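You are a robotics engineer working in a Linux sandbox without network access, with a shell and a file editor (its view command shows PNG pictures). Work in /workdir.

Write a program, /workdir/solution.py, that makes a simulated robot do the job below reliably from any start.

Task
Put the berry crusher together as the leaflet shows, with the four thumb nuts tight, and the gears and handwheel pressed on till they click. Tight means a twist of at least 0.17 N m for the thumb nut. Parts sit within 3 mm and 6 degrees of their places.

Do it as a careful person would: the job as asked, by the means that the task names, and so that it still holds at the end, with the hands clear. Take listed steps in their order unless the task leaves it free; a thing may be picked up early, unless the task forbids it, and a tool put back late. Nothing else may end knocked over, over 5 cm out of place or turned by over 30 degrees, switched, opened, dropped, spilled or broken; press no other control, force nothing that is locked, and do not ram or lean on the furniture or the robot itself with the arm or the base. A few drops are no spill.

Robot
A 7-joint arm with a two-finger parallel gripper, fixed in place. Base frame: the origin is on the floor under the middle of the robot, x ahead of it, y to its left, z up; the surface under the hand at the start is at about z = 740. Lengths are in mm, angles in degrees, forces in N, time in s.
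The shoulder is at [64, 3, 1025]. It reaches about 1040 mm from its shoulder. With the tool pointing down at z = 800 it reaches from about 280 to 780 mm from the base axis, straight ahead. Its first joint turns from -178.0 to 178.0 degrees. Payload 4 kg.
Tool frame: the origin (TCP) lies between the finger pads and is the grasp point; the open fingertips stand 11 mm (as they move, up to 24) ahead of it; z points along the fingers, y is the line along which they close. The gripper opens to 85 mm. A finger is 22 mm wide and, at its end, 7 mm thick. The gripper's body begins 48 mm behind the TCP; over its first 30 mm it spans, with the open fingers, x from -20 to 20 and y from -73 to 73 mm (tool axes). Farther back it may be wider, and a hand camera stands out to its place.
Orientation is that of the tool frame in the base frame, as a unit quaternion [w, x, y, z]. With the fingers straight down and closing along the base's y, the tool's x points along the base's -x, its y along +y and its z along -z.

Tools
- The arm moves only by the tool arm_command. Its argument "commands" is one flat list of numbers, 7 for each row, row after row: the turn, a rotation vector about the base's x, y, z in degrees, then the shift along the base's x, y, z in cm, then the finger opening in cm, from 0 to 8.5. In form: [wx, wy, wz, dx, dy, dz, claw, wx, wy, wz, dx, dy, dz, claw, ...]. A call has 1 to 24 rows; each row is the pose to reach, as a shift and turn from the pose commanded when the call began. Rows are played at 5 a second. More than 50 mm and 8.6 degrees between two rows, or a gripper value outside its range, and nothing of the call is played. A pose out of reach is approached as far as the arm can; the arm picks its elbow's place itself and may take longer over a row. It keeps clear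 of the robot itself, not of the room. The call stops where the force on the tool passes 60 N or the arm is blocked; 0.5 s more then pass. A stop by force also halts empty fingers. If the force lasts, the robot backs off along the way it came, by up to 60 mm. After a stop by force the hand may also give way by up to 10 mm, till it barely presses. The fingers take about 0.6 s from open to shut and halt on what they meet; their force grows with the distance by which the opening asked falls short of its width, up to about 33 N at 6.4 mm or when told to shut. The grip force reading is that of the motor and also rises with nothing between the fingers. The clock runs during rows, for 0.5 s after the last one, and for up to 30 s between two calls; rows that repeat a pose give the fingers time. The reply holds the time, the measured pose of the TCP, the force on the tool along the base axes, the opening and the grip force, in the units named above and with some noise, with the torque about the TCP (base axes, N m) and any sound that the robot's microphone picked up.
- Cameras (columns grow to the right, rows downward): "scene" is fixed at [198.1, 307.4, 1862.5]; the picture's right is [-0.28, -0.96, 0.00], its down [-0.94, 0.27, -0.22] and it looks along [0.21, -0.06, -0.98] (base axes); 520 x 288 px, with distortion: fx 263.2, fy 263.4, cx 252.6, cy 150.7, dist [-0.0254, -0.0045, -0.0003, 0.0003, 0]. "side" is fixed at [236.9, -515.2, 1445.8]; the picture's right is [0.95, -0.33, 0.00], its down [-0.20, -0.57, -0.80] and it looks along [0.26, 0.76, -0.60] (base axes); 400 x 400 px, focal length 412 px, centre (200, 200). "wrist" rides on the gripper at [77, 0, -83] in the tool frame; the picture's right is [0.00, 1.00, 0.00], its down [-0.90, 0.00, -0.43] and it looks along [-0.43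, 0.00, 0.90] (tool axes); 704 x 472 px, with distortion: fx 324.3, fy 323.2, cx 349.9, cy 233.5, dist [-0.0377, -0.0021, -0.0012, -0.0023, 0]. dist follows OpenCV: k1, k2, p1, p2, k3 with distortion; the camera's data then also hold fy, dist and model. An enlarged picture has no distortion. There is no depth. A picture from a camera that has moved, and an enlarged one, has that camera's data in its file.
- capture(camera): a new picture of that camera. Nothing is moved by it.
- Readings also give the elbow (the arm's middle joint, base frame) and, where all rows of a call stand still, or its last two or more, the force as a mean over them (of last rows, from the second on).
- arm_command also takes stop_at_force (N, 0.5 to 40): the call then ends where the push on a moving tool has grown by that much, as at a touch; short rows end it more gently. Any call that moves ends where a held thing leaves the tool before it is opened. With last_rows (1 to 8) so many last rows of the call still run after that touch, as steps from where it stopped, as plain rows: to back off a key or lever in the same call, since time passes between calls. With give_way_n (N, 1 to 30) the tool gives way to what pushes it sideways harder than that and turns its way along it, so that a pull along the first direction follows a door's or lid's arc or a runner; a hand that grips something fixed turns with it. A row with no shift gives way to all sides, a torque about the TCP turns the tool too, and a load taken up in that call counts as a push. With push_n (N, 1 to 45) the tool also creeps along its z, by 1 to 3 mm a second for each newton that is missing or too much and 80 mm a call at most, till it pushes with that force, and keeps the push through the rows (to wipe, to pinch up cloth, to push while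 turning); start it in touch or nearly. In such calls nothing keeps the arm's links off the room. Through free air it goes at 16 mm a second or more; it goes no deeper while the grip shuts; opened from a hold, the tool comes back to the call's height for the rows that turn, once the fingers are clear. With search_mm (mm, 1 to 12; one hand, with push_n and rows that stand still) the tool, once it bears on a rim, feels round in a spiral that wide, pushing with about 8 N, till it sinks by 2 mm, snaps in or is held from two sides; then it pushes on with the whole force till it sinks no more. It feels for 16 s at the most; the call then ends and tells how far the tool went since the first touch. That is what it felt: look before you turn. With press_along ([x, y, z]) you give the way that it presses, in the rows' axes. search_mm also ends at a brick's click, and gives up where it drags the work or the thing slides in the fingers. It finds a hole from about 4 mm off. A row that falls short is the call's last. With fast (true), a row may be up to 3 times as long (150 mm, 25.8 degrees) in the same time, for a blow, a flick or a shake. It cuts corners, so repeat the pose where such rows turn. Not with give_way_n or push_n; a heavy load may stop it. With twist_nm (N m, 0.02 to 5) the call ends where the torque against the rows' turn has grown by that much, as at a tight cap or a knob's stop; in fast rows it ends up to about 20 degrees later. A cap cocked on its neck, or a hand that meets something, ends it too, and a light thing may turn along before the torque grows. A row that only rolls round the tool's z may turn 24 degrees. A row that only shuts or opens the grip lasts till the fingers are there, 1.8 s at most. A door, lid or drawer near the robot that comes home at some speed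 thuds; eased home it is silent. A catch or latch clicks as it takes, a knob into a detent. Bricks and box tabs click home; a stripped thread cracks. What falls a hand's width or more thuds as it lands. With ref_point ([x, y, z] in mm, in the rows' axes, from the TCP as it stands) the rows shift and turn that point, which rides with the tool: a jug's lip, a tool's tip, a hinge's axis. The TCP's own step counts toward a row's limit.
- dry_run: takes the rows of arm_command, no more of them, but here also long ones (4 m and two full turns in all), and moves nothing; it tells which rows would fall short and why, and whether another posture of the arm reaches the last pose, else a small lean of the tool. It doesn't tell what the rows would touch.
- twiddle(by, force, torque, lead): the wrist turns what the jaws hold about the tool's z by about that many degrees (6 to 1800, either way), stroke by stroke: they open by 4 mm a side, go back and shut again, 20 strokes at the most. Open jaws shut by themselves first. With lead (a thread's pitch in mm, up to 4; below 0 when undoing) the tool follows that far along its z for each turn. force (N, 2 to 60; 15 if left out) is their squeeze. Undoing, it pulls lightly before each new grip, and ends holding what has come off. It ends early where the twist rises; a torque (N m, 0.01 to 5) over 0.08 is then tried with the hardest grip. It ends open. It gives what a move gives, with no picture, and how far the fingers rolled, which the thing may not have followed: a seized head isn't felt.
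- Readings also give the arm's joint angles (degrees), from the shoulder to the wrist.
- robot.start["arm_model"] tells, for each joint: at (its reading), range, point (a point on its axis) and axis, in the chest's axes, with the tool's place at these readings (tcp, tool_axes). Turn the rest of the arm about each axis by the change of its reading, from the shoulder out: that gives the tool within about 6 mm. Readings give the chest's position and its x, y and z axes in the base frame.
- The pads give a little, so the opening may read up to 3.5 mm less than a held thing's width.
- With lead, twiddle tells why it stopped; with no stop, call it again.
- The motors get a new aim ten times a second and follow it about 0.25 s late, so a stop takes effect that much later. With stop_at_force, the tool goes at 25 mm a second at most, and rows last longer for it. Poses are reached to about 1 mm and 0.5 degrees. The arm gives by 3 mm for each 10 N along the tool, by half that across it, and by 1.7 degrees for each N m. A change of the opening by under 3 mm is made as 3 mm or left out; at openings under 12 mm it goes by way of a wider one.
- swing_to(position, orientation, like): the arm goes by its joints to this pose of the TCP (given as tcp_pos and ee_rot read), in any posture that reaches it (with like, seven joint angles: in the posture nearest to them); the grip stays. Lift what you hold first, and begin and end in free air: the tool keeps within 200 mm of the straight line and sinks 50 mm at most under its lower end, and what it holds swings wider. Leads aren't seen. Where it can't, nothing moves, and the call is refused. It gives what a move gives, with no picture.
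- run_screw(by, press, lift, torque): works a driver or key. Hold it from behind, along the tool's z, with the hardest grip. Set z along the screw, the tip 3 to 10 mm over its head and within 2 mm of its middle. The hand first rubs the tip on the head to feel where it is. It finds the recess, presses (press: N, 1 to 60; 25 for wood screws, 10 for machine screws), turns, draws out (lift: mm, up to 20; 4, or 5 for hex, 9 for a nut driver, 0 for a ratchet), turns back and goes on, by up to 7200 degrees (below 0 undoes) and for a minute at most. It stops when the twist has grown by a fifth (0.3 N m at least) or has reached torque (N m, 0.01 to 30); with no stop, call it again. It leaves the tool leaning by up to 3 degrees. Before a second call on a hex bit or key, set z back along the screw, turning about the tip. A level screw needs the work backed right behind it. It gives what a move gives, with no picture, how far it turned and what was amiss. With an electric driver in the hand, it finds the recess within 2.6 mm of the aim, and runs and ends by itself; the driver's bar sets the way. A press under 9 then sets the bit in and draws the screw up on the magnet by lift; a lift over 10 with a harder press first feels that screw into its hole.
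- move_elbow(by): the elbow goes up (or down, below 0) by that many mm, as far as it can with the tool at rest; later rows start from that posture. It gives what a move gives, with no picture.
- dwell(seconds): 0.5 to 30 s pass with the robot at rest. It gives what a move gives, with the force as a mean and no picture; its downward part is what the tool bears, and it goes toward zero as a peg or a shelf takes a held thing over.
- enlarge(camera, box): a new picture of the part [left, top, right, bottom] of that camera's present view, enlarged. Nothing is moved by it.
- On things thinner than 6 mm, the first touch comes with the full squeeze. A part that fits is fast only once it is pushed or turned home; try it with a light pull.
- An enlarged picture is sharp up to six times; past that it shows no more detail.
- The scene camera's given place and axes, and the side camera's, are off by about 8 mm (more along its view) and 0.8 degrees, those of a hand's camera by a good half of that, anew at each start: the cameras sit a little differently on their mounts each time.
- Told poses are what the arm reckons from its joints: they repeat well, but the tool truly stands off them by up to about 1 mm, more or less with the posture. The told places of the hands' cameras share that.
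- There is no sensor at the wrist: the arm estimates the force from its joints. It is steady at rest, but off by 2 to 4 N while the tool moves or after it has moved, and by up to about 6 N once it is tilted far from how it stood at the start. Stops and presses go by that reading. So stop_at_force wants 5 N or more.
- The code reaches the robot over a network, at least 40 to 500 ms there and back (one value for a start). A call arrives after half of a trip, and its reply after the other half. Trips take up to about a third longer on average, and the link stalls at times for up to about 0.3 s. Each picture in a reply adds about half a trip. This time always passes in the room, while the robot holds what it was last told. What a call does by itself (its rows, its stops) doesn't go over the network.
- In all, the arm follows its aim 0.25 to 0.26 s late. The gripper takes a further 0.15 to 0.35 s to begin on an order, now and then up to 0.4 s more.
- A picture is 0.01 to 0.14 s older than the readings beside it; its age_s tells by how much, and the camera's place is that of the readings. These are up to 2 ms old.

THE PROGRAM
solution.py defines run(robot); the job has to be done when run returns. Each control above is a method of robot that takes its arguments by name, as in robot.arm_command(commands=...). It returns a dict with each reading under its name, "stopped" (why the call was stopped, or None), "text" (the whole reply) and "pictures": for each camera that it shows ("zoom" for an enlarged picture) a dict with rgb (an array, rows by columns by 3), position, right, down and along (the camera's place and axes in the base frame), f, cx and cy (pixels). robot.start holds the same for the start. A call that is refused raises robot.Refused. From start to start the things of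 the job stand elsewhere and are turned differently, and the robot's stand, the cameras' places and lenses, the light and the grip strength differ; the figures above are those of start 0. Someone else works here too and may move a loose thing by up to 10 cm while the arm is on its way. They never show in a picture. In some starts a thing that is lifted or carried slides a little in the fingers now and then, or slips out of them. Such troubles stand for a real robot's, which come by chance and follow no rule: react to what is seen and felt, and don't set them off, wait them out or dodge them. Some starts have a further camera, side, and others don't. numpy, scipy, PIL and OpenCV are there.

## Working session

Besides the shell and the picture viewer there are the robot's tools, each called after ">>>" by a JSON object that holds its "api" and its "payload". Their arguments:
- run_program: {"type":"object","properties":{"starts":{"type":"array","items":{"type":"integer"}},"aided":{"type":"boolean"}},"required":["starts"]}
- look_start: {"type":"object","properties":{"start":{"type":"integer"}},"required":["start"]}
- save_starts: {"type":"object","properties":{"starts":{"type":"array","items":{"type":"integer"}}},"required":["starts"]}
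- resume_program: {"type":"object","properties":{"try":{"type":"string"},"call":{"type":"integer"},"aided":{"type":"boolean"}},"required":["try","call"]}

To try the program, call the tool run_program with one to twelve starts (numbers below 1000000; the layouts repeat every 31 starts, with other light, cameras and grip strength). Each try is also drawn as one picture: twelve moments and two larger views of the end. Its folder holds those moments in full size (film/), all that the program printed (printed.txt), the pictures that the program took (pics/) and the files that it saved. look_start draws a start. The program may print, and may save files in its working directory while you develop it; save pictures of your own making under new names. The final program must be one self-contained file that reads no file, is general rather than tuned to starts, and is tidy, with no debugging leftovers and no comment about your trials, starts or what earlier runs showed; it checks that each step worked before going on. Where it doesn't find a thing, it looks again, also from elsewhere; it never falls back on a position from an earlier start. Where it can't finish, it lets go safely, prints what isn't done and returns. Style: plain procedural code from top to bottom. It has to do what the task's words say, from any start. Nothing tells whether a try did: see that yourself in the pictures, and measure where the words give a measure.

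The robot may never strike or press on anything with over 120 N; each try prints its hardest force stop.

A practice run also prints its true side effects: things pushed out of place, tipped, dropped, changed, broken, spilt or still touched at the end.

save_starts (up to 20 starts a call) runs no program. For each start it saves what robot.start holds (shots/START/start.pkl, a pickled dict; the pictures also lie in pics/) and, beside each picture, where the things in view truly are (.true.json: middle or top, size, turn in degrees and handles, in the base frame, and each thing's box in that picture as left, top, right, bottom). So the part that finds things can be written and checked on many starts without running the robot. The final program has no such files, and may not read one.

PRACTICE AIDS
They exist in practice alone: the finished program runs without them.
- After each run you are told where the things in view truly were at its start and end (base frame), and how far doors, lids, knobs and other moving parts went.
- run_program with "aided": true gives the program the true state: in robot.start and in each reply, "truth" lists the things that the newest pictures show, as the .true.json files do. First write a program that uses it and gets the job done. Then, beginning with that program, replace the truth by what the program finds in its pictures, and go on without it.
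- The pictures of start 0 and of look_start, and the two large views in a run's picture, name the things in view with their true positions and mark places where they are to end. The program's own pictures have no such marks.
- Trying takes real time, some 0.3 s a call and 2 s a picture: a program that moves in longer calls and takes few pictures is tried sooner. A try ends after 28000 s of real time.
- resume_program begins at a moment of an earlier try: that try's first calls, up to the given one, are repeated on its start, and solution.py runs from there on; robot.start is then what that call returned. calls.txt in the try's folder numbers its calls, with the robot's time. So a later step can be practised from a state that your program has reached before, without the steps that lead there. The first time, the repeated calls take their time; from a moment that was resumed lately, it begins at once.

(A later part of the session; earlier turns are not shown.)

```bash
cd /workdir; cat src/10_geom.py src/20_solids.py src/30_vision.py
```

```text
"""Assemble the berry crusher as its leaflet shows.

Every part is a small solid model whose edges are fitted to pictures of the wrist camera.
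A pose is a 4 x 4 matrix in the base frame; lengths are in mm and angles in degrees.
"""
import heapq
from contextlib import suppress
from itertools import islice, product
from types import SimpleNamespace

import cv2
import numpy as np
from scipy import ndimage
from scipy.optimize import least_squares
from scipy.spatial.transform import Rotation

X, Y, Z = np.eye(3)
S = SimpleNamespace()


# ---------------------------------------------------------------- geometry

def unit(v):
    v = np.asarray(v, float)
    return v / np.maximum(np.linalg.norm(v, axis=-1, keepdims=True), 1e-12)


def norm(v):
    return float(np.linalg.norm(v))


def wrap(angle, period=360.0):
    return (angle + period / 2) % period - period / 2


def rotation(vector):
    return cv2.Rodrigues(np.radians(np.asarray(vector, float)))[0]


def rotation_vector(matrix):
    return Rotation.from_matrix(matrix[:3, :3]).as_rotvec(degrees=True)


def pose(place=(0, 0, 0), axes=None):
    T = np.eye(4)
    T[:3, 3] = place
    if axes is not None:
        T[:3, :3] = axes
    return T


def shift(x=0.0, y=0.0, z=0.0):
    return pose((x, y, z))


def turn(axis, angle):
    return pose(axes=rotation(np.asarray(axis) * angle))


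def flat_pose(x, y, z, yaw):
    return shift(x, y, z) @ turn(Z, yaw)


def inverse(T):
    return pose(-T[:3, :3].T @ T[:3, 3], T[:3, :3].T)


def apply(T, points):
    return np.asarray(points, float) @ T[:3, :3].T + T[:3, 3]


def heading(v):
    return float(np.degrees(np.arctan2(v[1], v[0])))


def direction(angle):
    return np.array([np.cos(np.radians(angle)), np.sin(np.radians(angle)), 0.0])


def angle_between(a, b):
    return float(np.degrees(np.arccos(np.clip(unit(a) @ unit(b), -1, 1))))


# ---------------------------------------------------------------- solid models

def prism(outline, axis, low, high):
    """A convex solid, given as its two end polygons."""
    outline = np.array(outline, float)
    return np.array([np.insert(outline, axis, level, axis=1) for level in (low, high)])


def box(x0, x1, y0, y1, z0, z1):
    return prism([(x0, y0), (x1, y0), (x1, y1), (x0, y1)], 2, z0, z1)


def circle(radius, middle=(0, 0), sides=32):
    a = np.arange(sides) * 2 * np.pi / sides
    return np.column_stack([np.cos(a), np.sin(a)]) * radius + middle


def cylinder(radius, low, high, middle=(0, 0), axis=2, sides=32):
    return prism(circle(radius, middle, sides), axis, low, high)


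def ring(radius, z, middle=(0, 0), sides=20):
    return np.insert(circle(radius, middle, sides), 2, z, axis=1)


def mirrored(solids, *axes):
    for axis in axes:
        solids = solids + [s * (1 - 2 * np.eye(3)[axis]) for s in solids]
    return solids


def planes_of(solid):
    """Outward normals and offsets of the side faces, then of the two ends."""
    low, high = solid
    ahead = np.roll(solid, -1, axis=1)
    normals = np.vstack([np.cross(ahead[1] - low, high - ahead[0]),
                         np.cross(solid - solid.mean(1, keepdims=True), ahead - solid).sum(1)])
    on = np.vstack([low, low[0], high[0]])
    normals = unit(normals)
    normals *= np.sign(((on - solid.mean((0, 1))) * normals).sum(1))[:, None]
    return normals, (normals * on).sum(1)


def inside(planes, points, margin=0.0):
    hit = np.zeros(len(points), bool)
    for normals, offsets in planes:
        hit |= (points @ normals.T - offsets < margin).all(1)
    return hit


def hidden(planes, points, eye):
    """Which points lie behind one of the solids, as seen from the eye."""
    rays = unit(eye - points)
    far = np.linalg.norm(eye - points, axis=1)
    out = np.zeros(len(points), bool)
    for normals, offsets in planes:
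        rate = rays @ normals.T
        t = (offsets - 0.03 - points @ normals.T) / np.where(abs(rate) < 1e-9, 1e-9, rate)
        enter = np.where(rate < 0, t, 0).max(1).clip(0)
        leave = np.minimum(np.where(rate > -1e-9, t, np.inf).min(1), far)
        out |= leave - enter > 0.25
    return out


def make_model(solids, loops=(), step=3.0, walls=None):
    """Sample the edges of a union of solids and of closed lines. Other things meet its walls, where these differ.

    The points of a long edge share its errors, so each of them weighs less.
    """
    planes = [planes_of(s) for s in solids]
    edges = []
    for solid, (normals, _) in zip(solids, planes):
        n = solid.shape[1]
        for i in range(n):
            j = (i + 1) % n
            edges += [(solid[0, i], solid[0, j], normals[i], normals[n]),
                      (solid[1, i], solid[1, j], normals[i], normals[n + 1]),
                      (solid[0, j], solid[1, j], normals[i], normals[j])]
    for loop in loops:
        edges += [(a, b, np.zeros(3), np.zeros(3)) for a, b in zip(loop, np.roll(loop, -1, axis=0))]
    rows, weights = [], []
    for a, b, first, second in edges:
        length = norm(b - a)
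        count = max(1, round(length / step), min(4, int(length * 1.5 / step)))
        weights += [min(1, np.sqrt(10 / max(length, 1)))] * count
        rows += [(a + (b - a) * (k + 0.5) / count, unit(b - a), first, second) for k in range(count)]
    points, tangents, first, second = np.array(rows).transpose(1, 0, 2)
    bend = (first * second).sum(1, keepdims=True)
    past_first = inside(planes, points + 0.2 * unit(first - second * bend) - 0.02 * second)
    past_second = inside(planes, points + 0.2 * unit(second - first * bend) - 0.02 * first)
    covered = inside(planes, points + 0.2 * unit(first + second))
    keep = ~first.any(1) | ~(past_first | past_second) | (covered & (past_first != past_second))
    corners = np.vstack([s.reshape(-1, 3) for s in solids or walls])
    return SimpleNamespace(corners=corners, low=corners.min(0), high=corners.max(0), planes=planes,
                           walls=[planes_of(s) for s in walls] if walls else planes,
                           points=points[keep], tangents=tangents[keep], first=first[keep], second=second[keep],
                           smooth=bend[keep, 0] > 0.9, weights=np.array(weights)[keep])


def placed_planes(planes, T):
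    return [(n @ T[:3, :3].T, d + n @ (T[:3, :3].T @ T[:3, 3])) for n, d in planes]


# ---------------------------------------------------------------- pictures and edge fitting

def make_view(picture):
    """A picture with its camera; self.cover lists the solids that may hide things in it."""
    axes = np.column_stack([picture['right'], picture['down'], picture['along']])
    rgb = np.ascontiguousarray(picture['rgb'])
    tone = cv2.GaussianBlur(rgb.astype(np.float32), (0, 0), 0.7)
    grain = float(np.median(abs(tone[:, 2:] - tone[:, :-2]))) / 2
    told = pose(picture['position'], Rotation.from_matrix(axes).as_matrix())
    return SimpleNamespace(rgb=rgb, tone=tone, grain=max(grain, 0.15), told=told, T=told, cover=[],
                           focal=np.array([picture['f'], picture.get('fy', picture['f'])], float),
                           centre=np.array([picture['cx'], picture['cy']]) - 0.5,
                           dist=np.array(picture.get('dist', np.zeros(5)), float))


def project(view, points):
    p = apply(inverse(view.T), points)
    x, y = np.moveaxis(p[..., :2] / np.maximum(p[..., 2:], 1.0), -1, 0).clip(-1.6, 1.6)
    k1, k2, p1, p2, k3 = view.dist
    r2 = x * x + y * y
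    k = 1 + r2 * (k1 + r2 * (k2 + r2 * k3))
    xy = [x * k + 2 * p1 * x * y + p2 * (r2 + 2 * x * x), y * k + p1 * (r2 + 2 * y * y) + 2 * p2 * x * y]
    return np.where(p[..., 2:] > 1, np.stack(xy, -1) * view.focal + view.centre, -1e4)


def on_level(view, pixels, z):
    """Where the rays through these pixels meet the level z."""
    xy = (np.array(pixels, float).reshape(-1, 1, 2) - view.centre) / view.focal
    xy = cv2.undistortPoints(xy, np.eye(3), view.dist)[:, 0]
    rays = np.column_stack([xy, np.ones(len(xy))]) @ view.T[:3, :3].T
    return view.T[:3, 3] + rays * ((z - view.T[2, 3]) / rays[:, 2:])


def in_picture(view, pixels, margin=3):
    return ((pixels > margin) & (pixels < np.array(view.rgb.shape[1::-1]) - 1 - margin)).all(-1)


def sample(image, pixels):
    pixels = pixels.astype(np.float32)
    return cv2.remap(image, pixels[..., 0], pixels[..., 1], cv2.INTER_LINEAR, borderMode=cv2.BORDER_REPLICATE)


def visible_edges(view, model, T, cover=()):
    """The model's edge points that the view shows: index, place, pixel and normal in the picture."""
    eye = apply(inverse(T), view.T[:3, 3])
    to_eye = eye - model.points
    facing = (to_eye * model.first).sum(1) * (to_eye * model.second).sum(1)
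    index = np.flatnonzero((~model.smooth | (facing < 0)) & in_picture(view, project(view, apply(T, model.points))))
    index = index[~hidden(model.planes, model.points[index], eye)]
    index = index[~hidden(view.cover + list(cover), apply(T, model.points[index]), view.T[:3, 3])]
    points = apply(T, model.points[index])
    pixels = project(view, points)
    along = project(view, points + 0.2 * model.tangents[index] @ T[:3, :3].T) - pixels
    scale = view.focal[0] / apply(inverse(view.T), points)[:, 2]
    keep = np.linalg.norm(along, axis=1) > 0.04 * scale
    along = unit(along[keep])
    return SimpleNamespace(index=index[keep], points=points[keep], pixels=pixels[keep], along=along,
                           normals=along[:, ::-1] * [1, -1], scale=scale[keep], weights=model.weights[index[keep]])


def edge_profiles(view, edges, reach):
    """Edge strength across each edge point, pixel by pixel, in units of the picture's grain."""
    steps = np.arange(-reach - 1, reach + 2)
    across = edges.pixels[:, None] + steps[None, :, None] * edges.normals[:, None]
    strips = [sample(view.tone, across + k * edges.along[:, None]) for k in (-3, -1.5, 0, 1.5, 3)]
    mean = sum(strips) / 5
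    slope = np.linalg.norm(mean[:, 2:] - mean[:, :-2], axis=2) / 2
    drift = np.linalg.norm(strips[4] + strips[3] - strips[1] - strips[0], axis=2)[:, 1:-1] / 9
    return np.maximum(slope - 0.8 * drift, 0) / view.grain * in_picture(view, across[:, 1:-1], 1)


def nearest_edges(profiles, spread):
    """Offset (pixels) and weight of the likeliest edge in each profile."""
    left, mid, right = profiles[:, :-2], profiles[:, 1:-1], profiles[:, 2:]
    steps = np.arange(mid.shape[1]) - mid.shape[1] // 2
    offsets = steps + ((left - right) / np.minimum(2 * (left - 2 * mid + right), -1e-6)).clip(-0.5, 0.5)
    strength = np.where((mid >= left) & (mid > right) & (mid > 2), mid, 0)
    best = (np.sqrt(strength) * np.exp(-0.5 * (offsets / spread[:, None]) ** 2)).argmax(1)
    rows = np.arange(len(mid))
    found = strength[rows, best]
    return offsets[rows, best], found / (found + 4)


def twists(T, shifts=(), turns=()):
    """Free motions of a thing: shifts along, and turns about, axes of the frame T."""
    rows = [np.r_[np.zeros(3), T[:3, :3] @ a] for a in shifts]
    for a in turns:
        w = np.radians(T[:3, :3] @ a)
        rows.append(np.r_[w, np.cross(T[:3, 3], w)])
    return np.array(rows)


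def displaced(T, motions, amounts):
    w, v = np.split(np.asarray(amounts) @ motions, 2)
    return pose(T[:3, 3] + np.cross(w, T[:3, 3]) + v, rotation(np.degrees(w)) @ T[:3, :3])


def pixel_rates(view, edges, motions):
    """How far each edge point moves in the picture for one unit of each motion."""
    moved = edges.points + 0.05 * (np.cross(motions[:, None, :3], edges.points) + motions[:, None, 3:])
    return (project(view, moved) - edges.pixels) / 0.05


def edge_rates(view, edges, motions):
    return (pixel_rates(view, edges, motions) * edges.normals).sum(2).T


def edge_channels(tone, grain):
    """Edge strength from 0 to 1 at each pixel, for each of eight directions of the edge's normal."""
    gx, gy = (cv2.Sobel(tone, cv2.CV_32F, *order, scale=1 / 8) for order in ((1, 0), (0, 1)))
    xx, xy, yy = (cv2.GaussianBlur((a * b).sum(2), (0, 0), 0.8) for a, b in ((gx, gx), (gx, gy), (gy, gy)))
    sharp = np.sqrt((xx - yy) ** 2 + 4 * xy ** 2)
    strength = np.maximum(np.sqrt(sharp) / grain - 1.5, 0)
    strength /= strength + 6
    cos, sin = (xx - yy) / (sharp + 1e-6), 2 * xy / (sharp + 1e-6)
    return [strength * np.maximum(cos * float(np.cos(a)) + sin * float(np.sin(a)), 0) ** 2
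            for a in np.arange(8) * np.pi / 4]


def channel_of(normals):
    return np.rint(np.arctan2(normals[..., 1], normals[..., 0]) / np.pi * 8).astype(int) % 8


def widened_channels(view, radius):
    """A view's edge channels as bytes, widened by so many pixels; the newest ones are kept for use."""
    maps = next((maps for other, r, maps in S.channels if other is view and r == radius), None)
    if maps is None:
        if radius:
            disc = cv2.getStructuringElement(cv2.MORPH_ELLIPSE, (radius | 1, radius | 1))
            maps = np.array([cv2.GaussianBlur(cv2.dilate(c, disc), (0, 0), radius / 2) for c in widened_channels(view, 0)])
        else:
            maps = np.array([(255 * c).astype(np.uint8) for c in edge_channels(view.tone, view.grain)])
        S.channels = S.channels[-11:] + [(view, radius, maps)]
    return maps


def coarse_fit(views, model, T, motions, spans, cover=()):
    """Try a grid of displacements within the spans; gives the pose that meets the most edges, and its score."""
    count = {1: 41, 2: 25, 3: 15, 4: 9}.get(len(spans), 5)
    grid = np.stack(np.meshgrid(*[np.linspace(-s, s, count) for s in spans]), -1).reshape(-1, len(spans))
    total, used = -1e-4 * ((grid / spans) ** 2).sum(1), 5
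    for view in views:
        edges = visible_edges(view, model, T, cover)
        if len(edges.index) < 5:
            continue
        rates = pixel_rates(view, edges, motions)
        cell = np.median((np.linalg.norm(rates, axis=2).T * spans).max(1)) / (count - 1)
        maps = widened_channels(view, int(np.clip(round(cell), 1, 12)))
        stride = 1 + len(edges.index) // 250
        channels = channel_of(edges.normals)
        for i in range(0, len(channels), stride):
            u, v = np.rint(edges.pixels[i] + grid @ rates[:, i]).astype(int).T
            strength = maps[channels[i], v.clip(0, maps.shape[1] - 1), u.clip(0, maps.shape[2] - 1)]
            total += strength * (edges.weights[i] * stride / 255)
        used += edges.weights.sum()
    return displaced(T, motions, grid[total.argmax()]), total.max() / used


def matched_edges(view, model, T, spread, cover=()):
    """The model's visible edge points, each with the picture's nearest edge within about spread mm."""
    edges = visible_edges(view, model, T, cover)
    if len(edges.index) < 3:
        return None
    width = np.maximum(spread * edges.scale, 0.9)
    edges.offsets, strength = nearest_edges(edge_profiles(view, edges, int(2.5 * width.max()) + 2), width)
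    edges.met = np.minimum(1.4 * strength, 1) * (abs(edges.offsets) < 1.3 * width)
    edges.pull = np.sqrt(strength * edges.weights) / (1 + (edges.offsets / width) ** 2) / np.maximum(0.25 * edges.scale, 0.7)
    return edges


def fine_fit(views, model, T, motions, cover=(), spreads=(1.5, 1.0, 0.7, 0.5, 0.35, 0.35), slack=20.0):
    """Pull the model onto the nearest edges; gives the pose and the share of its edges that are met.

    The slack tells, for each motion, about how far the true pose may be from the given one.
    """
    gone, stiffness = np.zeros(len(motions)), np.ones(len(motions)) / np.square(slack)
    for spread in spreads:
        square, side, met, seen = np.zeros((len(motions),) * 2), np.zeros(len(motions)), 0.0, 0.0
        for view in views:
            edges = matched_edges(view, model, T, spread, cover)
            if edges:
                rows = edge_rates(view, edges, motions) * edges.pull[:, None]
                square, side = square + rows.T @ rows, side + rows.T @ (edges.offsets * edges.pull)
                met, seen = met + edges.met @ edges.weights, seen + edges.weights.sum()
        trust = min(1, 60 / max(seen, 1))
        step = np.linalg.solve(trust * square + np.diag(stiffness + 0.05), trust * side - stiffness * gone)
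        T, gone = displaced(T, motions, step), gone + step
    return T, met / max(seen, 15)


def advantage(view, model, T, other, cover=()):
    """How much better a pose meets the picture than another, from -1 to 1, on the edges where the two differ."""
    shares = []
    for own, rival in ((T, other), (other, T)):
        edges = matched_edges(view, model, own, 0.35, cover)
        if not edges:
            return 0.0
        apart = ((project(view, apply(rival, model.points[edges.index])) - edges.pixels) * edges.normals).sum(1)
        weights = edges.weights * (abs(apart) > np.maximum(0.6 * edges.scale, 1.5))
        shares.append(edges.met @ weights / max(weights.sum(), 4))
    return shares[0] - shares[1]
```

```bash
cd /workdir; cat src/40_parts.py src/50_motion.py
```

```text
# ---------------------------------------------------------------- the crusher and the hand
# The frame's axes: x along the rollers toward the gears, y to the back, z up from the bench.

WALL_X, ROLLER_Y, ROLLER_Z, STUD_Y, STUD_TOP, WALL_TOP = 68.0, 21.5, 89.5, 58.0, 132.0, 97.0

# Where a part that has toppled can be held: the line along which the fingers close, their opening, a point between them.
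PINCHES = {'bearing': [(X, 20.8, (0, 0, 13)), (Y, 36, (0, 0, 13)), (Z, 26, (0, 0, 13))],
           'bar': [(X, 19.6, (0, y, 10)) for y in (0, -40, 40)] + [(Z, 22, (0, y, 11)) for y in (-40, 40)],
           'guard': [(Y, 5.8, (0, 0, 20))] + [(Z, 40, (x, 0, 20)) for x in (0, -25, 25, -45, 45)],
           'nut': [(X, 25.1, (0, 0, 12))], 'red gear': [(X, 36, (0, 0, 6))], 'blue gear': [(X, 53.3, (0, 0, 6))]}
# The sides on which it may come to lie.
SIDES = {'bearing': (-Z, Y, X, Z), 'bar': (-Z, X, Z), 'guard': (-Z, Y, X), 'wheel': (-Z, X, 0.88 * Z - 0.475 * X),
         'pan': (-Z, X, Y, Z), 'hopper': (-Z, X + 0.056 * Z, 0.913 * Y - 0.407 * Z, Z),
         'nut': (-Z, Y, Z, 0.75 * Y - 0.66 * Z), 'red gear': (-Z, Y, Z, 0.8 * Y + 0.6 * Z), 'blue gear': (-Z, Y, Z)}


def frame_model():
    post = prism([(-5.9, 70), (5.9, 70), (5.9, 94), (4, WALL_TOP), (-4, WALL_TOP), (-5.9, 94)], 0, 62.1, 73.9)
    cheek = prism([(37.1, 70), (71.8, 70), (71.8, WALL_TOP), (39, WALL_TOP), (37.1, 94)], 0, 62.1, 73.9)
    stud = [cylinder(2.9, WALL_TOP, STUD_TOP - 1.5, (WALL_X, STUD_Y), sides=20),
            np.array([ring(2.9, STUD_TOP - 1.5, (WALL_X, STUD_Y)), ring(1.8, STUD_TOP - 0.3, (WALL_X, STUD_Y))])]
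    channel = [box(56.2, 62.1, 41.2, 43.4, 53.7, 96), box(56.2, 62.1, 52.2, 54.3, 53.7, 96)]
    return make_model([box(-99.8, 99.8, -84.8, 84.8, 0, 5)] + mirrored([box(-40, 40, 72, 75.2, 5, 10.8)], 1)
                      + mirrored([box(62.1, 73.9, -71.8, 71.8, 5, 70), post], 0)
                      + mirrored([cheek] + stud + channel, 0, 1))


def rectangle(a, b, z):
    return np.array([(-a, -b, z), (a, -b, z), (a, b, z), (-a, b, z)], float)


def rounded_rectangle(a, b, radius, z):
    return np.array([np.sign(corner) * (a - radius, b - radius, 0) + radius * direction(90 * k + t) + z * Z
                     for k, corner in enumerate(((1, 1, 0), (-1, 1, 0), (-1, -1, 0), (1, -1, 0)))
                     for t in np.linspace(0, 90, 6)])


def gear_model(teeth, tip):
    root = tip - 2.55
    tooth = prism([(root - 0.3, -1.75), (tip, -0.9), (tip, 0.9), (root - 0.3, 1.75)], 2, 0, 12)
    return make_model([cylinder(root, 0, 12, sides=2 * teeth), cylinder(12, 12, 20.4)]
                      + [apply(turn(Z, 360 * k / teeth), tooth) for k in range(teeth)], [ring(5.25, z) for z in (0, 20.4)], step=2.5)


def roller_model(long):
    steps = [(19.1, -56, 56), (6, -80, -56), (6, 56, 81), (5, 81, 101.7)] + [(4, 101.7, 121.7)] * long
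    return make_model([cylinder(radius, low, high, axis=0, sides=24) for radius, low, high in steps])


def make_kinds():
    """The kinds of things on the bench, the most distinctive first."""
    bearing = ([box(-10.4, 10.4, -14.9, 14.9, 0, 13.5)] + mirrored([box(6.7, 10.4, 14.9, 18, 0, 26)], 0, 1)
               + mirrored([prism([(6.4, 13.5), (14.9, 13.5), (14.9, 26), (8.5, 26), (6.4, 23)], 0, -10.4, 10.4)], 1))
    bar = [box(-9.8, 9.8, -72, 72, 0, 16)] + mirrored([prism([(17.7, 16), (72, 16), (72, 22), (21, 22)], 0, -9.8, 9.8)], 1)
    hopper = [box(-73, 73, -66, 66, 66, 88), np.array([rectangle(55.5, 36.4, 26), rectangle(73, 66, 66)]),
              box(-55.5, 55.5, -36.4, 36.4, 0, 26), box(-77.8, 77.8, -17, 17, 0, 3)]
    pan = np.array([rounded_rectangle(52.8, 69.9, 11.5, z) for z in (3, 39.5)])
    pan_walls = [box(-52.8, 52.8, -69.9, 69.9, 0, 1.2)] + mirrored([box(51, 52.8, -68, 68, 0, 39.5)], 0) \
        + mirrored([box(-51, 51, 68, 69.9, 0, 39.5)], 1)
    wheel = [np.array([ring(43.3, 0, sides=48), ring(45.2, 2, sides=48)]), cylinder(45.2, 2, 12, sides=48), cylinder(11.7, 12, 21.8),
             cylinder(9.1, 18, 48, (36, 0), sides=24), np.array([ring(9.1, 48, (36, 0), 24), ring(6, 53, (36, 0), 24)])]
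    nut = [cylinder(12.55, 5.5, 18.8), cylinder(8.4, 0, 5.5)]
    wheel_rings = [ring(4.2, 21.8), ring(4.2, 0), ring(11.6, 0)] + [ring(r, z, sides=48) for r, z in ((36.2, 0), (36.2, 13.5), (43.4, 13.5))]
    leaflet = prism([(0, 0), (168, 258), (168, 0)], 0, -210, 210)
    # name: model, number, height at rest, turn that repeats its shape, level of its plainest outline, colour
    table = {
        'frame': (frame_model(), 0, 0, 180, 5, 'green'),
        'leaflet': (make_model([], [leaflet[[0, 1, 1, 0], [0, 0, 1, 1]]], 8, [leaflet]), 1, 0, 360, 0, 'paper'),
        'red roller': (roller_model(True), 1, 19.3, 360, 0, 'red'),
        'blue roller': (roller_model(False), 1, 19.3, 360, 0, 'blue'),
        'wheel': (make_model(wheel, wheel_rings), 1, 0, 360, 12, 'black'),
        'hopper': (make_model(hopper, [rectangle(71, 64, 88)]), 1, 0, 180, 88, None),
        'pan': (make_model([pan], [rounded_rectangle(51.3, 68.4, 10, 39.5)], walls=pan_walls), 1, 0, 180, 39.5, None),
        'guard': (make_model([box(-61, 61, -2.9, 2.9, 0, 40)], step=2), 2, 4, 180, 40, 'paper'),
        'bar': (make_model(bar, [ring(4, z, (0, y)) for y in (-STUD_Y, STUD_Y) for z in (0, 22)], step=2), 2, 0, 180, 22, None),
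        'blue gear': (gear_model(27, 26.85), 1, 0, 360 / 27, 12, 'blue'),
        'red gear': (gear_model(18, 18.25), 1, 0, 360 / 18, 12, 'red'),
        'bearing': (make_model(bearing, step=1.5), 4, 0, 180, 26, 'bronze'),
        'nut': (make_model(nut, [ring(3.3, z) for z in (0, 18.8)], step=1.5), 4, 0, 0, 18.8, 'black'),
        'rack': (make_model([box(-35, 35, -40, 40, 0, 17.5)], step=2), 0, 0, 180, 17.5, None),
    }
    fields = ('model', 'number', 'rest', 'period', 'level', 'colour')
    return {name: SimpleNamespace(name=name, pinches=PINCHES.get(name, ()), sides=SIDES.get(name, (-Z,)),
                                  plainness=0.85 if 'roller' in name else 1, **dict(zip(fields, row)))
            for name, row in table.items()}


def rest_pose(kind, side):
    """The pose of a thing that lies on one of its sides, with its middle over the origin."""
    axis = np.cross(side, -Z)
    M = turn(unit(axis) if norm(axis) > 1e-6 else X, angle_between(side, -Z))
    corners = apply(M, kind.model.corners)
    return pose(-(corners.min(0) + corners.max(0) * (1, 1, 0)) / (2, 2, 1)) @ M


def middle_of(kind, T):
    return apply(T, (kind.model.low + kind.model.high) / 2)


def is_round(kind):
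    return kind.period < 90


def lying_side(kind, T):
    """The side on which a thing in this pose lies, as a direction in its own axes."""
    down = -T[2, :3]
    if not kind.pinches:
        return down if len(kind.sides) > 1 and down[2] > -0.9 else -Z
    if is_round(kind) and abs(down[2]) < 0.7:
        return unit(down * (1, 1, 0))
    return np.sign(down) * np.eye(3)[abs(down).argmax()]


def pinches_across(kind, side):
    """The level lines along which the fingers can close on a thing that lies on this side."""
    if is_round(kind):
        axes = [direction(a) for a in range(0, 180, 20)] if side[2] else [np.cross(side, Z)]
        return [(axis, width, point) for _, width, point in kind.pinches for axis in axes]
    return [pinch for pinch in kind.pinches if pinch[0] @ side == 0]


def turns_left(kind, side):
    """How many quarter turns in the fingers stand a thing upright from this side."""
    if abs(side[2]) > 0.5:
        return 0 if side[2] < 0 else 2
    return 1 if any(abs(axis[2]) < 0.5 for axis, _, _ in pinches_across(kind, side)) else 2


def fingertip(opening):
    """How far the fingertips stand ahead of the TCP."""
    return 23.8 - 0.009 * (opening / 2 - 4) ** 2


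def finger_solids(opening):
    y, z = opening / 2, fingertip(opening)
    reach = 66 + 0.1 * opening
    return mirrored([box(-11, 11, y, y + 6.7, z - 38, z), box(-8, 8, y + 6.7, y + 13.5, z - 38, z - 6.5),
                     prism([(y + 2, z - 37), (y + 18, z - 37), (y + 31, z - 45), (reach, -80), (8, -80)], 0, -19, 19)], 1)


def hand_solids(opening):
    reach = 64 + 0.1 * opening
    return finger_solids(opening) + [
        box(-14, 14, -reach, reach, -96, -70), box(-20, 20, -42, 42, -104, -49),
        cylinder(40, -190, -100, sides=12), cylinder(48, -355, -190, sides=12), box(-57, -32, -18, 18, -122, -83),
        prism([(64, -95), (89, -83), (101, -106), (76, -118), (35, -126), (35, -112)], 1, -22, 22),
        box(30, 79, -45, 45, -168, -137)]


# ---------------------------------------------------------------- moving the arm

class Trouble(Exception):
    """A step did not go as it should."""


class Hopeless(Exception):
    """The job cannot be finished."""


def take_readings(reply):
    if 'tcp_pos' in reply:
        w, x, y, z = reply['ee_rot']
        S.tool = pose(reply['tcp_pos'], Rotation.from_quat([x, y, z, w]).as_matrix())
        S.force, S.moment = np.array(reply['contact_force'], float), np.array(reply['moment'], float)
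        S.width = reply['width']
        S.joints = np.array(reply['joint angles'], float)
    if any(line.startswith('heard') and ('snap' in line or 'click' in line) for line in reply['text'].splitlines()):
        S.fastened = True
    return reply


def read_arm(start):
    arm = start['arm_model']
    shoulder, elbow, wrist = (np.array(arm['point'][i]) for i in (1, 3, 5))
    S.shoulder = np.array(start['chest position']) + (*arm['point'][0][:2], shoulder[2])
    S.upper_arm, S.forearm, S.hand = norm(elbow - shoulder), norm(wrist - elbow), norm(arm['tcp'] - wrist)


def posture(T):
    """Joint angles for a tool pose with the elbow up, and the reach (mm) that is left to spare."""
    wrist = T[:3, 3] - S.hand * T[:3, 2] - S.shoulder
    a, b, d = S.upper_arm, S.forearm, norm(wrist)
    lift = np.degrees(np.arccos(np.clip((a * a + d * d - b * b) / (2 * a * d), -1, 1)))
    bend = np.degrees(np.arccos(np.clip((d * d - a * a - b * b) / (2 * a * b), -1, 1)))
    swing, lean = heading(wrist), angle_between(wrist, Z) - lift
    M = (rotation(Z * swing) @ rotation(Y * (lean + bend))).T @ T[:3, :3] @ rotation(Z * 180)
    roll, pitch = -heading(M[:, 2]), angle_between(M[:, 2], Z)
    if abs(roll) > 90 and pitch < 40:
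        roll, pitch = wrap(roll + 180), -pitch
    spin = -heading((rotation(Y * -pitch) @ rotation(Z * roll) @ M)[:, 0])
    return np.array([swing, lean, 0, bend, roll, pitch, spin]), a + b - d


def strain(T):
    """Zero for a comfortable pose, growing toward the arm's limits; infinite beyond them."""
    q, spare = posture(T)
    if spare < 6 or q[3] > 141 or abs(q[4]) > 135 or abs(q[5]) > 113 or abs(q[6]) > 168 or abs(q[0]) > 168:
        return np.inf
    return float(np.sum(np.maximum([(35 - spare) / 15, (q[3] - 132) / 8, (q[5] - 100) / 12, (abs(q[6]) - 145) / 20,
                                    (20 - q[5]) / 20 * min(1, abs(q[4]) / 20)], 0)))


def hand_pose(place, roll, lean=(0, 0)):
    """A tool pose by its roll (0: camera outward) and its lean (outward, to the left) from straight down."""
    bearing = heading(np.asarray(place) - S.shoulder)
    return pose(place, rotation(Z * bearing) @ rotation((lean[1], -lean[0], 0)) @ rotation(Z * roll) @ rotation(X * 180))


def tool_pose(q):
    """The tool's pose in a posture with the elbow up."""
    swing, lean, _, bend, roll, pitch, spin = q
    upper, fore = (rotation(Z * swing) @ rotation(Y * angle) for angle in (lean, lean + bend))
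    axes = fore @ rotation(Z * -roll) @ rotation(Y * pitch) @ rotation(Z * (180 - spin))
    return pose(S.shoulder + S.upper_arm * upper[:, 2] + S.forearm * fore[:, 2] + S.hand * axes[:, 2], axes)


def line(start, end, step=45.0, angle=8.0):
    """Poses along the straight way from one tool pose to another."""
    offset, spin = end[:3, 3] - start[:3, 3], rotation_vector(end[:3, :3] @ start[:3, :3].T)
    count = int(max(1, np.ceil(norm(offset) / step), np.ceil(norm(spin) / angle)))
    return [pose(start[:3, 3] + offset * t, rotation(spin * t) @ start[:3, :3]) for t in np.arange(1, count + 1) / count]


def raised(T, by):
    return shift(z=by) @ T


def play(poses, **options):
    """Run through tool poses at the present opening; gives the last reply."""
    for first in range(0, len(poses), 20):
        chunk = poses[first:first + 20]
        rows = [[*rotation_vector(T[:3, :3] @ S.aim[:3, :3].T), *(T[:3, 3] - S.aim[:3, 3]) / 10, S.opening / 10]
                for T in chunk]
        reply = take_readings(S.robot.arm_command(commands=np.round(rows, 4).ravel().tolist(), **options))
        cut_short = reply['stopped'] or 'out of reach' in reply['text']
        S.aim = S.tool if cut_short else chunk[-1]
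        if cut_short:
            break
    return reply


def go(*targets, step=45.0):
    """Straight moves through free air; a hand that ends a little off is given time, then led on from where it is."""
    poses = [S.aim]
    for T in targets:
        poses += line(poses[-1], T, step)
    goal, reply = poses[-1], play(poses[1:] + poses[-1:])
    for afresh in (False, True, False):
        if not reply['stopped'] and norm(S.force) < 20 and 3 < norm(S.tool[:3, 3] - goal[:3, 3]) < 40:
            log('   resync', afresh, S.tool[:3, 3] - goal[:3, 3], S.force)
            S.aim = S.tool if afresh else S.aim
            reply = play(line(S.aim, goal, step) + [goal] * 2)
    if reply['stopped'] or norm(S.tool[:3, 3] - goal[:3, 3]) > 10:
        raise Trouble(f"the hand did not get through ({reply['stopped'] or 'out of reach'})")


def set_opening(opening):
    S.opening = float(np.clip(opening, 0, 85))
    return play([S.aim] * 3)


def within_reach(T):
    """The pose itself, or the nearest one toward the shoulder that the arm can take."""
    for _ in range(60):
        if posture(T)[1] >= 12:
            break
        T = pose(-5 * direction(heading(T[:3, 3] - S.shoulder))) @ T
    return T


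def lifted(T, level):
    """The pose raised to a level, with the hand leaning back as far as the wrist needs."""
    for _ in range(4 if level > T[2, 3] else 0):
        q = posture(within_reach(raised(T, level - T[2, 3])))[0]
        q[5] = min(q[5], 111)
        T = tool_pose(q)
    return T


def arc(start, end):
    """Poses on the way that the joints take, which keeps all of them within their ranges."""
    a, b = posture(start)[0], posture(end)[0]
    near = S.joints[6] + (S.joints[4] - a[4]) * np.cos(np.radians(a[5]))
    a[6] = near + wrap(a[6] - near)
    count = int(norm((b - a) * (2, 2, 0, 1.5, 1, 1, 1)) / 7) + 1
    return [tool_pose(a + (b - a) * t) for t in np.arange(1, count + 1) / count]


def swing(T):
    """Go to a pose in free air in the posture with the elbow up."""
    x, y, z, w = Rotation.from_matrix(T[:3, :3]).as_quat().tolist()
    take_readings(S.robot.swing_to(position=T[:3, 3].tolist(), orientation=[w, x, y, z], like=posture(T)[0].tolist()))
    S.aim = S.tool


def unwind():
    """Raise the empty hand and bring the elbow back up, where many moves have let it drift aside."""
    if abs(wrap(S.joints[2])) > 68:
        above = hand_pose(S.shoulder * (1, 1, 0) + 480 * direction(heading(S.aim[:3, 3] - S.shoulder)) + (S.bench + 380) * Z, 0)
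        play(line(S.aim, lifted(S.aim, S.bench + 330)))
        if S.tool[2, 3] < S.bench + 280:
            play(line(S.aim, pose(above[:3, 3], S.aim[:3, :3])))
        log('   UNWIND', S.joints, S.tool[2, 3] - S.bench)
        with suppress(S.robot.Refused):
            swing(above)


def creep(T, way, run, tolerance):
    """Come to a pose along a way in short steps, aiming off sideways as far as the arm's friction asks.

    Gives that offset.
    """
    offset = np.zeros(3)
    for _ in range(4):
        for left in np.linspace(run, 0, 4):
            P = pose(-way * left) @ T
            go(pose(offset) @ P)
            error = P[:3, 3] - S.tool[:3, 3]
            error -= way * (error @ way)
            if left:
                offset = (offset + 0.6 * error * (left < run)).clip(-2, 2)
        if norm(error) < tolerance:
            break
        offset = (offset + 0.6 * error).clip(-2, 2)
    return offset
```

```bash
cd /workdir; cat src/60_find.py src/65_detect.py
```

```text
# ---------------------------------------------------------------- looking

def wrist_view(picture):
    view = make_view(picture)
    view.T = view.told @ S.mount_error
    view.tool, view.width = S.tool, S.width
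    view.cover = placed_planes([(n, d + 1.2) for n, d in map(planes_of, finger_solids(S.width))], S.tool)
    return view


def look():
    return wrist_view(S.robot.capture(camera='wrist')['pictures']['wrist'])


def look_closely():
    """The part of the wrist camera's view that lies beside the fingers, enlarged twice."""
    return wrist_view(S.robot.enlarge(camera='wrist', box=[176, 46, 528, 282])['pictures']['zoom'])


def viewpoint(target, distance, roll, lean=(0, 0)):
    """A tool pose from which the camera sees the target beside the fingers."""
    sight = rotation(Y * -13) @ Z * distance + S.mount[:3, 3]
    T = hand_pose(target, roll, lean)
    for _ in range(6):
        T = hand_pose(target - T[:3, :3] @ sight, roll, lean)
    return T


def colour_mask(view, colour):
    """Pixels of a plain colour, once the light's tint and strength are taken out."""
    r, g, b = np.moveaxis((view.tone + 3) / S.tint, -1, 0)
    beige = (abs(r / g - 1.09) < 0.06) & (abs(b / g - 0.8) < 0.05) & (g > 70)
    light = np.percentile(g[beige], 70) if beige.mean() > 0.02 else 150
    tests = {'green': lambda: (g > 1.22 * r) & (g > 1.08 * b) & (g > 16),
             'red': lambda: (r > 1.7 * g) & (g < 1.45 * b) & (r > 0.3 * light),
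             'blue': lambda: (b > 1.35 * r) & (b > 1.1 * g) & (b > 0.23 * light),
             'bronze': lambda: (r > 1.2 * g) & (r < 2.2 * g) & (g > 1.55 * b) & (r > 0.27 * light),
             'black': lambda: (g < 0.7 * light) & (b > 0.84 * g) & (r < 1.25 * g) & (g < 1.12 * r) & (b < 1.2 * r),
             'paper': lambda: (g > 0.8 * light) & (b > 0.85 * g) & (b < g) & (r < 1.15 * g),
             'beige': lambda: beige & (g > 0.6 * light)}
    return tests[colour]().astype(np.uint8)


def green_patch(view):
    """The middle of the largest green patch that could be the frame, or None."""
    mask = cv2.morphologyEx(colour_mask(view, 'green'), cv2.MORPH_CLOSE, np.ones((5, 5)))
    best = (3000, None)
    for contour in cv2.findContours(mask, cv2.RETR_EXTERNAL, cv2.CHAIN_APPROX_SIMPLE)[0]:
        outline = on_level(view, contour, S.bench + 30)[:, :2].astype(np.float32)
        middle, sides, _ = cv2.minAreaRect(outline)
        area = cv2.contourArea(outline)
        if area > best[0] and max(sides) < 400 and 250 < norm(middle - S.shoulder[:2]) < 900:
            best = (area, np.array([*middle, S.bench + 50]))
    return best[1]


def flat_motions(T):
    return twists(T, (X, Y), (Z,))


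def frame_in(view):
    """The frame's pose, but for half a turn, from one view; None if it is not there."""
    middle = green_patch(view)
    if middle is None:
        return None
    model = S.kinds['frame'].model
    guesses = [flat_pose(*middle[:2], S.bench, yaw) for yaw in range(0, 180, 10)]
    T = max((coarse_fit([view], model, G, flat_motions(G), (28, 28, 5)) for G in guesses), key=lambda fit: fit[1])[0]
    T = coarse_fit([view], model, T, twists(T, (X, Y, Z), (Z,)), (4, 4, 8, 2))[0]
    T, met = fine_fit([view], model, T, twists(T, (X, Y, Z), (Z,)), spreads=(3, 2, 1.5, 1, 0.7))
    return T if met > 0.45 else None


def sweep_poses():
    return [hand_pose(S.shoulder * (1, 1, 0) + 480 * direction(bearing) + (S.bench + 380) * Z, 90)
            for bearing in (30, 60, 90, 120, 0, -30, -60, -90)]


def find_frame():
    """Take up a posture with the elbow up over the green frame and find its pose roughly."""
    pictures = S.robot.start['pictures']
    patches = [green_patch(make_view(pictures[name])) for name in ('scene', 'wrist', 'side') if name in pictures]
    hints = [within_reach(viewpoint(p, 350, 90)) for p in patches if p is not None]
    for T in hints + sweep_poses():
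        try:
            if abs(wrap(S.joints[2])) > 30 or S.joints[1] < 0:
                swing(T)
            travel(T, 300)
        except S.robot.Refused:
            continue
        patch = green_patch(look())
        if patch is not None:
            travel(within_reach(viewpoint(patch, 320, 90)), 250)
            frame = frame_in(look())
            if frame is not None:
                return frame
    raise Trouble('the frame was not found')


def adjust_camera(views, frame):
    """Solve for the camera's true place on the hand, and for the frame, from views all round the frame."""
    model = S.kinds['frame'].model
    located = []
    for view in views:
        motions = twists(raised(frame, 60), (X, Y, Z), (Z,))
        T = coarse_fit([view], model, frame, motions[:3], (14, 14, 14))[0]
        T = coarse_fit([view], model, T, motions, (3, 3, 4, 2))[0]
        T, met = fine_fit([view], model, T, twists(raised(T, 60), (X, Y, Z), (X, Y, Z)), spreads=(2, 1.5, 1, .7, .5, .4))
        if met > 0.5:
            located.append((view.told, inverse(view.T) @ T))
    if len(located) < 4:
        raise Trouble('the frame was not seen from enough sides')
    corners = np.array([(x, y, z) for x in (-70, 70) for y in (-70, 70) for z in (0, 100)], float)

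    def misfit(x):
        error, F = pose(x[:3], rotation(x[3:6])), flat_pose(*x[6:])
        gaps = [(apply(told @ error @ seen, corners) - apply(F, corners)).ravel() for told, seen in located]
        return np.concatenate(gaps + [x[:3] / 5, x[3:6], [(x[8] - S.bench) / 2]])

    x = least_squares(misfit, np.r_[np.zeros(6), frame[:3, 3], heading(frame[:3, 0])], loss='soft_l1', f_scale=0.5).x
    if np.median(abs(misfit(x))) > 0.8:
        raise Trouble('the views of the frame disagree')
    return pose(x[:3], rotation(x[3:6])), flat_pose(*x[6:])


def lettering(views, frame):
    """How white the base plate is where its word FRONT should be."""
    points = apply(frame, [(x, y, 5) for x in np.arange(-18, 18, 0.7) for y in np.arange(-83, -76, 0.7)])
    solids = placed_planes(S.kinds['frame'].model.planes, frame)
    shares = []
    for view in views:
        pixels = project(view, points)
        seen = in_picture(view, pixels) & ~hidden(solids + view.cover, points + 0.3 * Z, view.T[:3, 3])
        if seen.sum() > 150:
            shares.append(np.ptp(np.percentile(sample(view.tone, pixels[seen][None])[0, :, 0], (10, 90))))
    return np.median(shares) if shares else 0.0


def bench_tint(views):
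    """How the light tints things, told by the beige bench round the frame."""
    places = np.array([S.frame[:3, 3] + radius * direction(a) for radius in (150, 180, 210) for a in range(0, 360, 3)])
    pixels = [project(view, places) for view in views]
    colours = np.vstack([sample(view.tone, p[None])[0, in_picture(view, p)] + 3 for view, p in zip(views, pixels)])
    colours = colours[colours[:, 1] > np.median(colours[:, 1]) * 0.8]
    return (np.median(colours / colours[:, 1:2], axis=0) / (1.09, 1, 0.8)).astype(np.float32)


def calibrate():
    frame = find_frame()
    middle = frame[:3, 3] + 55 * Z
    views = []
    for distance, roll, lean in ((300, 150, (22, 0)), (235, 90, (5, 0)), (290, 90, (12, -25)), (260, 0, (12, 0)),
                                 (290, -90, (12, 25)), (235, -90, (5, 0)), (270, -150, (8, 0))):
        poses = (viewpoint(middle, distance, roll, (lean[0] + more, lean[1])) for more in (0, 8, 16, 24))
        T = next((T for T in poses if strain(T) < np.inf), None)
        if T is not None:
            travel(T, 180)
            views.append(look())
    S.mount_error, frame = adjust_camera(views, frame)
    for view in views:
        view.T = view.told @ S.mount_error
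    S.frame = max((frame, frame @ turn(Z, 180)), key=lambda F: lettering(views, F))
    S.bench = S.frame[2, 3]
    S.mount = S.mount @ S.mount_error
    S.tint = bench_tint(views)


def survey_views(radius, distance, roll):
    """Overlapping pictures of the bench, swept round the shoulder on both sides of the frame."""
    middle = heading(S.frame[:3, 3] - S.shoulder)
    views = []
    for offset in range(-72, 73, 16):
        target = S.shoulder * (1, 1, 0) + radius * direction(middle + offset) + S.bench * Z
        travel(within_reach(viewpoint(target, distance, roll)), 300, opening=85)
        views.append(look())
    return views


def begin(robot):
    S.robot = robot
    take_readings(robot.start)
    read_arm(robot.start)
    S.aim, S.opening = S.tool, 85.0
    S.bench = 740.0
    S.tint = np.ones(3, np.float32)
    S.kinds, S.hands, S.things, S.held, S.last_seen, S.shunned = make_kinds(), {}, [], None, {}, []
    S.mount = inverse(S.tool) @ make_view(robot.start['pictures']['wrist']).told
    S.mount_error, S.fastened, S.channels = np.eye(4), False, []


# ---------------------------------------------------------------- finding the loose parts

CELL, PRESENT, FOUND = 2.0, 0.4, 0.6
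SWEEPS = ((570, 450, 90), (430, 400, 75), (700, 420, 105))


def open_pixels(view):
    """Pixels that the hand does not hide."""
    mask = np.ones(view.rgb.shape[:2], np.uint8)
    for solid in hand_solids(view.width)[:8]:
        corners = project(view, apply(view.tool, solid.reshape(-1, 3)))
        cv2.fillConvexPoly(mask, cv2.convexHull(corners[corners[:, 0] > -9000].astype(np.int32)), 0)
    return cv2.erode(mask, np.ones((9, 9)))


def level_maps(views, places, colour):
    """What the views agree on at a level grid of places: edges in eight directions, a colour, and bare bench."""
    total, weights = np.zeros((10, *places.shape[:2]), np.float32), np.full(places.shape[:2], 0.01, np.float32)
    for view in views:
        rows, columns = (np.flatnonzero(abs(along - eye) < 420)
                         for along, eye in ((places[:, 0, 1], view.T[1, 3]), (places[0, :, 0], view.T[0, 3])))
        if min(len(rows), len(columns)) < 5:
            continue
        window = np.s_[..., rows[0]:rows[-1], columns[0]:columns[-1]]
        near = places[window[1:]]
        pixels = project(view, near)
        steepness = unit(view.T[:3, 3] - near)[..., 2] ** 8
        weight = (in_picture(view, pixels, 6) * sample(open_pixels(view), pixels) * steepness).astype(np.float32)
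        total[window] += weight * np.array(edge_channels(sample(view.tone, pixels), view.grain) + [
            sample(colour_mask(view, colour), pixels) if colour else np.ones_like(weight),
            sample(colour_mask(view, 'beige'), pixels)], np.float32)
        weights[window] += weight
    total /= weights
    return total


def gathered(maps, layers, offsets):
    """For every cell, the mean of the given layers at the given offsets (mm) from it."""
    cells = np.rint(offsets[:, :2] / CELL).astype(int)
    total = np.zeros(maps.shape[1:], np.float32)
    rows, columns = total.shape
    for layer, (u, v) in zip(layers, cells):
        if abs(u) < columns and abs(v) < rows:
            total[max(0, -v):rows - max(0, v), max(0, -u):columns - max(0, u)] += \
                maps[layer, max(0, v):rows + min(0, v), max(0, u):columns + min(0, u)]
    return total / len(cells)


def thinned(items, count):
    return items[np.linspace(0, len(items) - 1, min(count, len(items))).astype(int)]


def colour_points(kind):
    """Points of a thing, on the level of its outline, that should show its colour."""
    x, y = np.meshgrid(*np.linspace(kind.model.low[:2], kind.model.high[:2], 23).T)
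    points = np.column_stack([x.ravel(), y.ravel(), np.full(x.size, max(kind.level - 1.5, 1.5))])
    return thinned(points[inside(kind.model.walls, points, -1)], 41)


def candidates(kind, views, middle, reach, count, overlap=0.25):
    """The likeliest poses of a kind of thing at rest on the bench, within reach of a middle."""
    model = kind.model
    outline = thinned(np.flatnonzero((abs(model.points[:, 2] - kind.level) < 0.1) & (abs(model.tangents[:, 2]) < 0.1)), 71)
    size = np.linalg.norm(model.points[outline, :2], axis=1).max()
    steps = np.arange(-reach - size, reach + size, CELL)
    places = np.stack(np.broadcast_arrays(middle[0] + steps, middle[1] + steps[:, None], S.bench + kind.rest + kind.level), -1)
    maps = level_maps(views, places, kind.colour)
    yaws = np.linspace(0, kind.period, int(kind.period * min(size, 100) / 220) + 1, endpoint=False)
    best, best_yaw, patch = np.zeros(maps.shape[1:]), np.zeros(maps.shape[1:]), colour_points(kind)
    for yaw in yaws if kind.name != 'wheel' else [0]:
        R = turn(Z, yaw)
        score = gathered(maps, channel_of(apply(R, np.cross(model.tangents[outline], Z))), apply(R, model.points[outline]))
        if kind.colour:
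            score *= gathered(maps, [8] * len(patch), apply(R, patch))
        best_yaw[score > best] = yaw
        best = np.maximum(best, score)
    best *= np.minimum(3 * ndimage.uniform_filter(maps[9], int((2 * size + 40) / CELL)), 1)
    best *= np.linalg.norm(places[..., :2] - middle[:2], axis=2) < reach
    peaks = np.argwhere((best == ndimage.maximum_filter(best, 11)) & (best > 0.02))
    poses = (flat_pose(*places[v, u, :2], S.bench + kind.rest, best_yaw[v, u])
             for v, u in sorted(peaks, key=lambda peak: -best[tuple(peak)]))
    return list(islice((T for T in poses if not overlaps(kind, T, overlap)), count))


def footprint(kind, T):
    return cv2.convexHull(apply(T, kind.model.corners)[:, :2].astype(np.float32))


def overlaps(kind, T, share=0.25):
    """Whether a thing in this pose would stand where one of the known things stands."""
    own = footprint(kind, T)
    others = [footprint(thing.kind, thing.T) for thing in S.things if thing.kind.name != 'rack']
    return any(cv2.intersectConvexConvex(own, other)[0] > share * min(cv2.contourArea(own), cv2.contourArea(other))
               for other in others)


def cover_for(T, but=None):
    """The solids of the known things near a pose."""
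    return [plane for thing in S.things if thing is not but and thing is not S.held and norm(thing.T[:2, 3] - T[:2, 3]) < 260
            for plane in placed_planes(thing.kind.model.walls, thing.T)]


def colour_share(kind, views, T):
    if not kind.colour:
        return 1.0
    shares = []
    for view in views:
        pixels = project(view, apply(T, colour_points(kind)))[None]
        seen = (in_picture(view, pixels) * sample(open_pixels(view), pixels)) > 0
        shares += list(sample(colour_mask(view, kind.colour), pixels)[seen])
    return np.mean(shares) if shares else 0.0


def period_of(kind, T):
    """The turn on the bench that repeats the shape of a thing in this pose; zero if it is round."""
    return kind.period if abs(T[2, 2]) > 0.97 else 360


def rest_motions(kind, T):
    return twists(pose(T[:3, 3]), (X, Y), (Z,) if period_of(kind, T) else ())


def confirm(kind, views, T):
    """Fit a candidate to the views that see it best; gives its pose and a score from 0 to 1."""
    def sight(view):
        pixels = project(view, apply(T, thinned(kind.model.points, 30)))[None]
        return np.mean(in_picture(view, pixels) * sample(open_pixels(view), pixels)) * unit(view.T[:3, 3] - T[:3, 3])[2]
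    views = sorted(views, key=sight)[-3:]
    size = abs(kind.model.points[:, :2]).max()
    spins = range(0, 360, 20) if kind.name == 'wheel' else (0, 180) if 'roller' in kind.name else (0,)
    spans = (30, 30, 5) if kind.name == 'leaflet' else (5, 5, 10 if kind.name == 'wheel' else 300 / size)
    motions = rest_motions(kind, T)
    T = max((coarse_fit(views, kind.model, T @ turn(Z, spin), motions, spans[:len(motions)]) for spin in spins),
            key=lambda fit: fit[1])[0]
    T, met = fine_fit(views, kind.model, T, rest_motions(kind, T), spreads=(3, 2, 1.5, 1, 1))
    return T, met * (1.5 if 'gear' in kind.name else 1) * min(1, 0.2 + 1.3 * colour_share(kind, views, T))


def add_thing(kind, T, seated=False, stray=False):
    S.things.append(SimpleNamespace(kind=kind, T=T, level=T[2, 3], seated=seated, stray=stray))
    return S.things[-1]


def detect(kind, views, middle, reach, number):
    """Add up to so many things of a kind to the known things; gives them."""
    fits = [confirm(kind, views, T) for T in candidates(kind, views, middle, reach, number + 3)]
    found = []
    for T, score in sorted(fits, key=lambda fit: -fit[1]):
        log(kind.name, apply(inverse(S.frame), T[:3, 3]).round(), round(heading(T[:3, 0])), round(score, 2), overlaps(kind, T)) if score > 0.25 else None
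        if score > 0.4 and len(found) < number and not overlaps(kind, T):
            found.append(add_thing(kind, T))
    return found


def missing(kind):
    return kind.number - sum(thing.kind is kind for thing in S.things)


def survey():
    """Find the leaflet and all the parts."""
    S.things = []
    add_thing(S.kinds['frame'], S.frame, seated=True)
    for sweep in SWEEPS:
        kinds = [kind for kind in S.kinds.values() if missing(kind) > 0]
        views = survey_views(*sweep) if kinds else []
        for kind in kinds:
            detect(kind, views, S.frame[:3, 3], 620, missing(kind))
    S.used_bench = cv2.convexHull(np.vstack([footprint(thing.kind, thing.T) for thing in S.things]))
    guards = loose('guard')
    if len(guards) == 2:
        middle = (guards[0].T[:3, 3] + guards[1].T[:3, 3]) / 2
        add_thing(S.kinds['rack'], pose((*middle[:2], S.bench), guards[0].T[:3, :3]))


def loose(name):
    return [thing for thing in S.things if thing.kind.name == name and not thing.seated]
```

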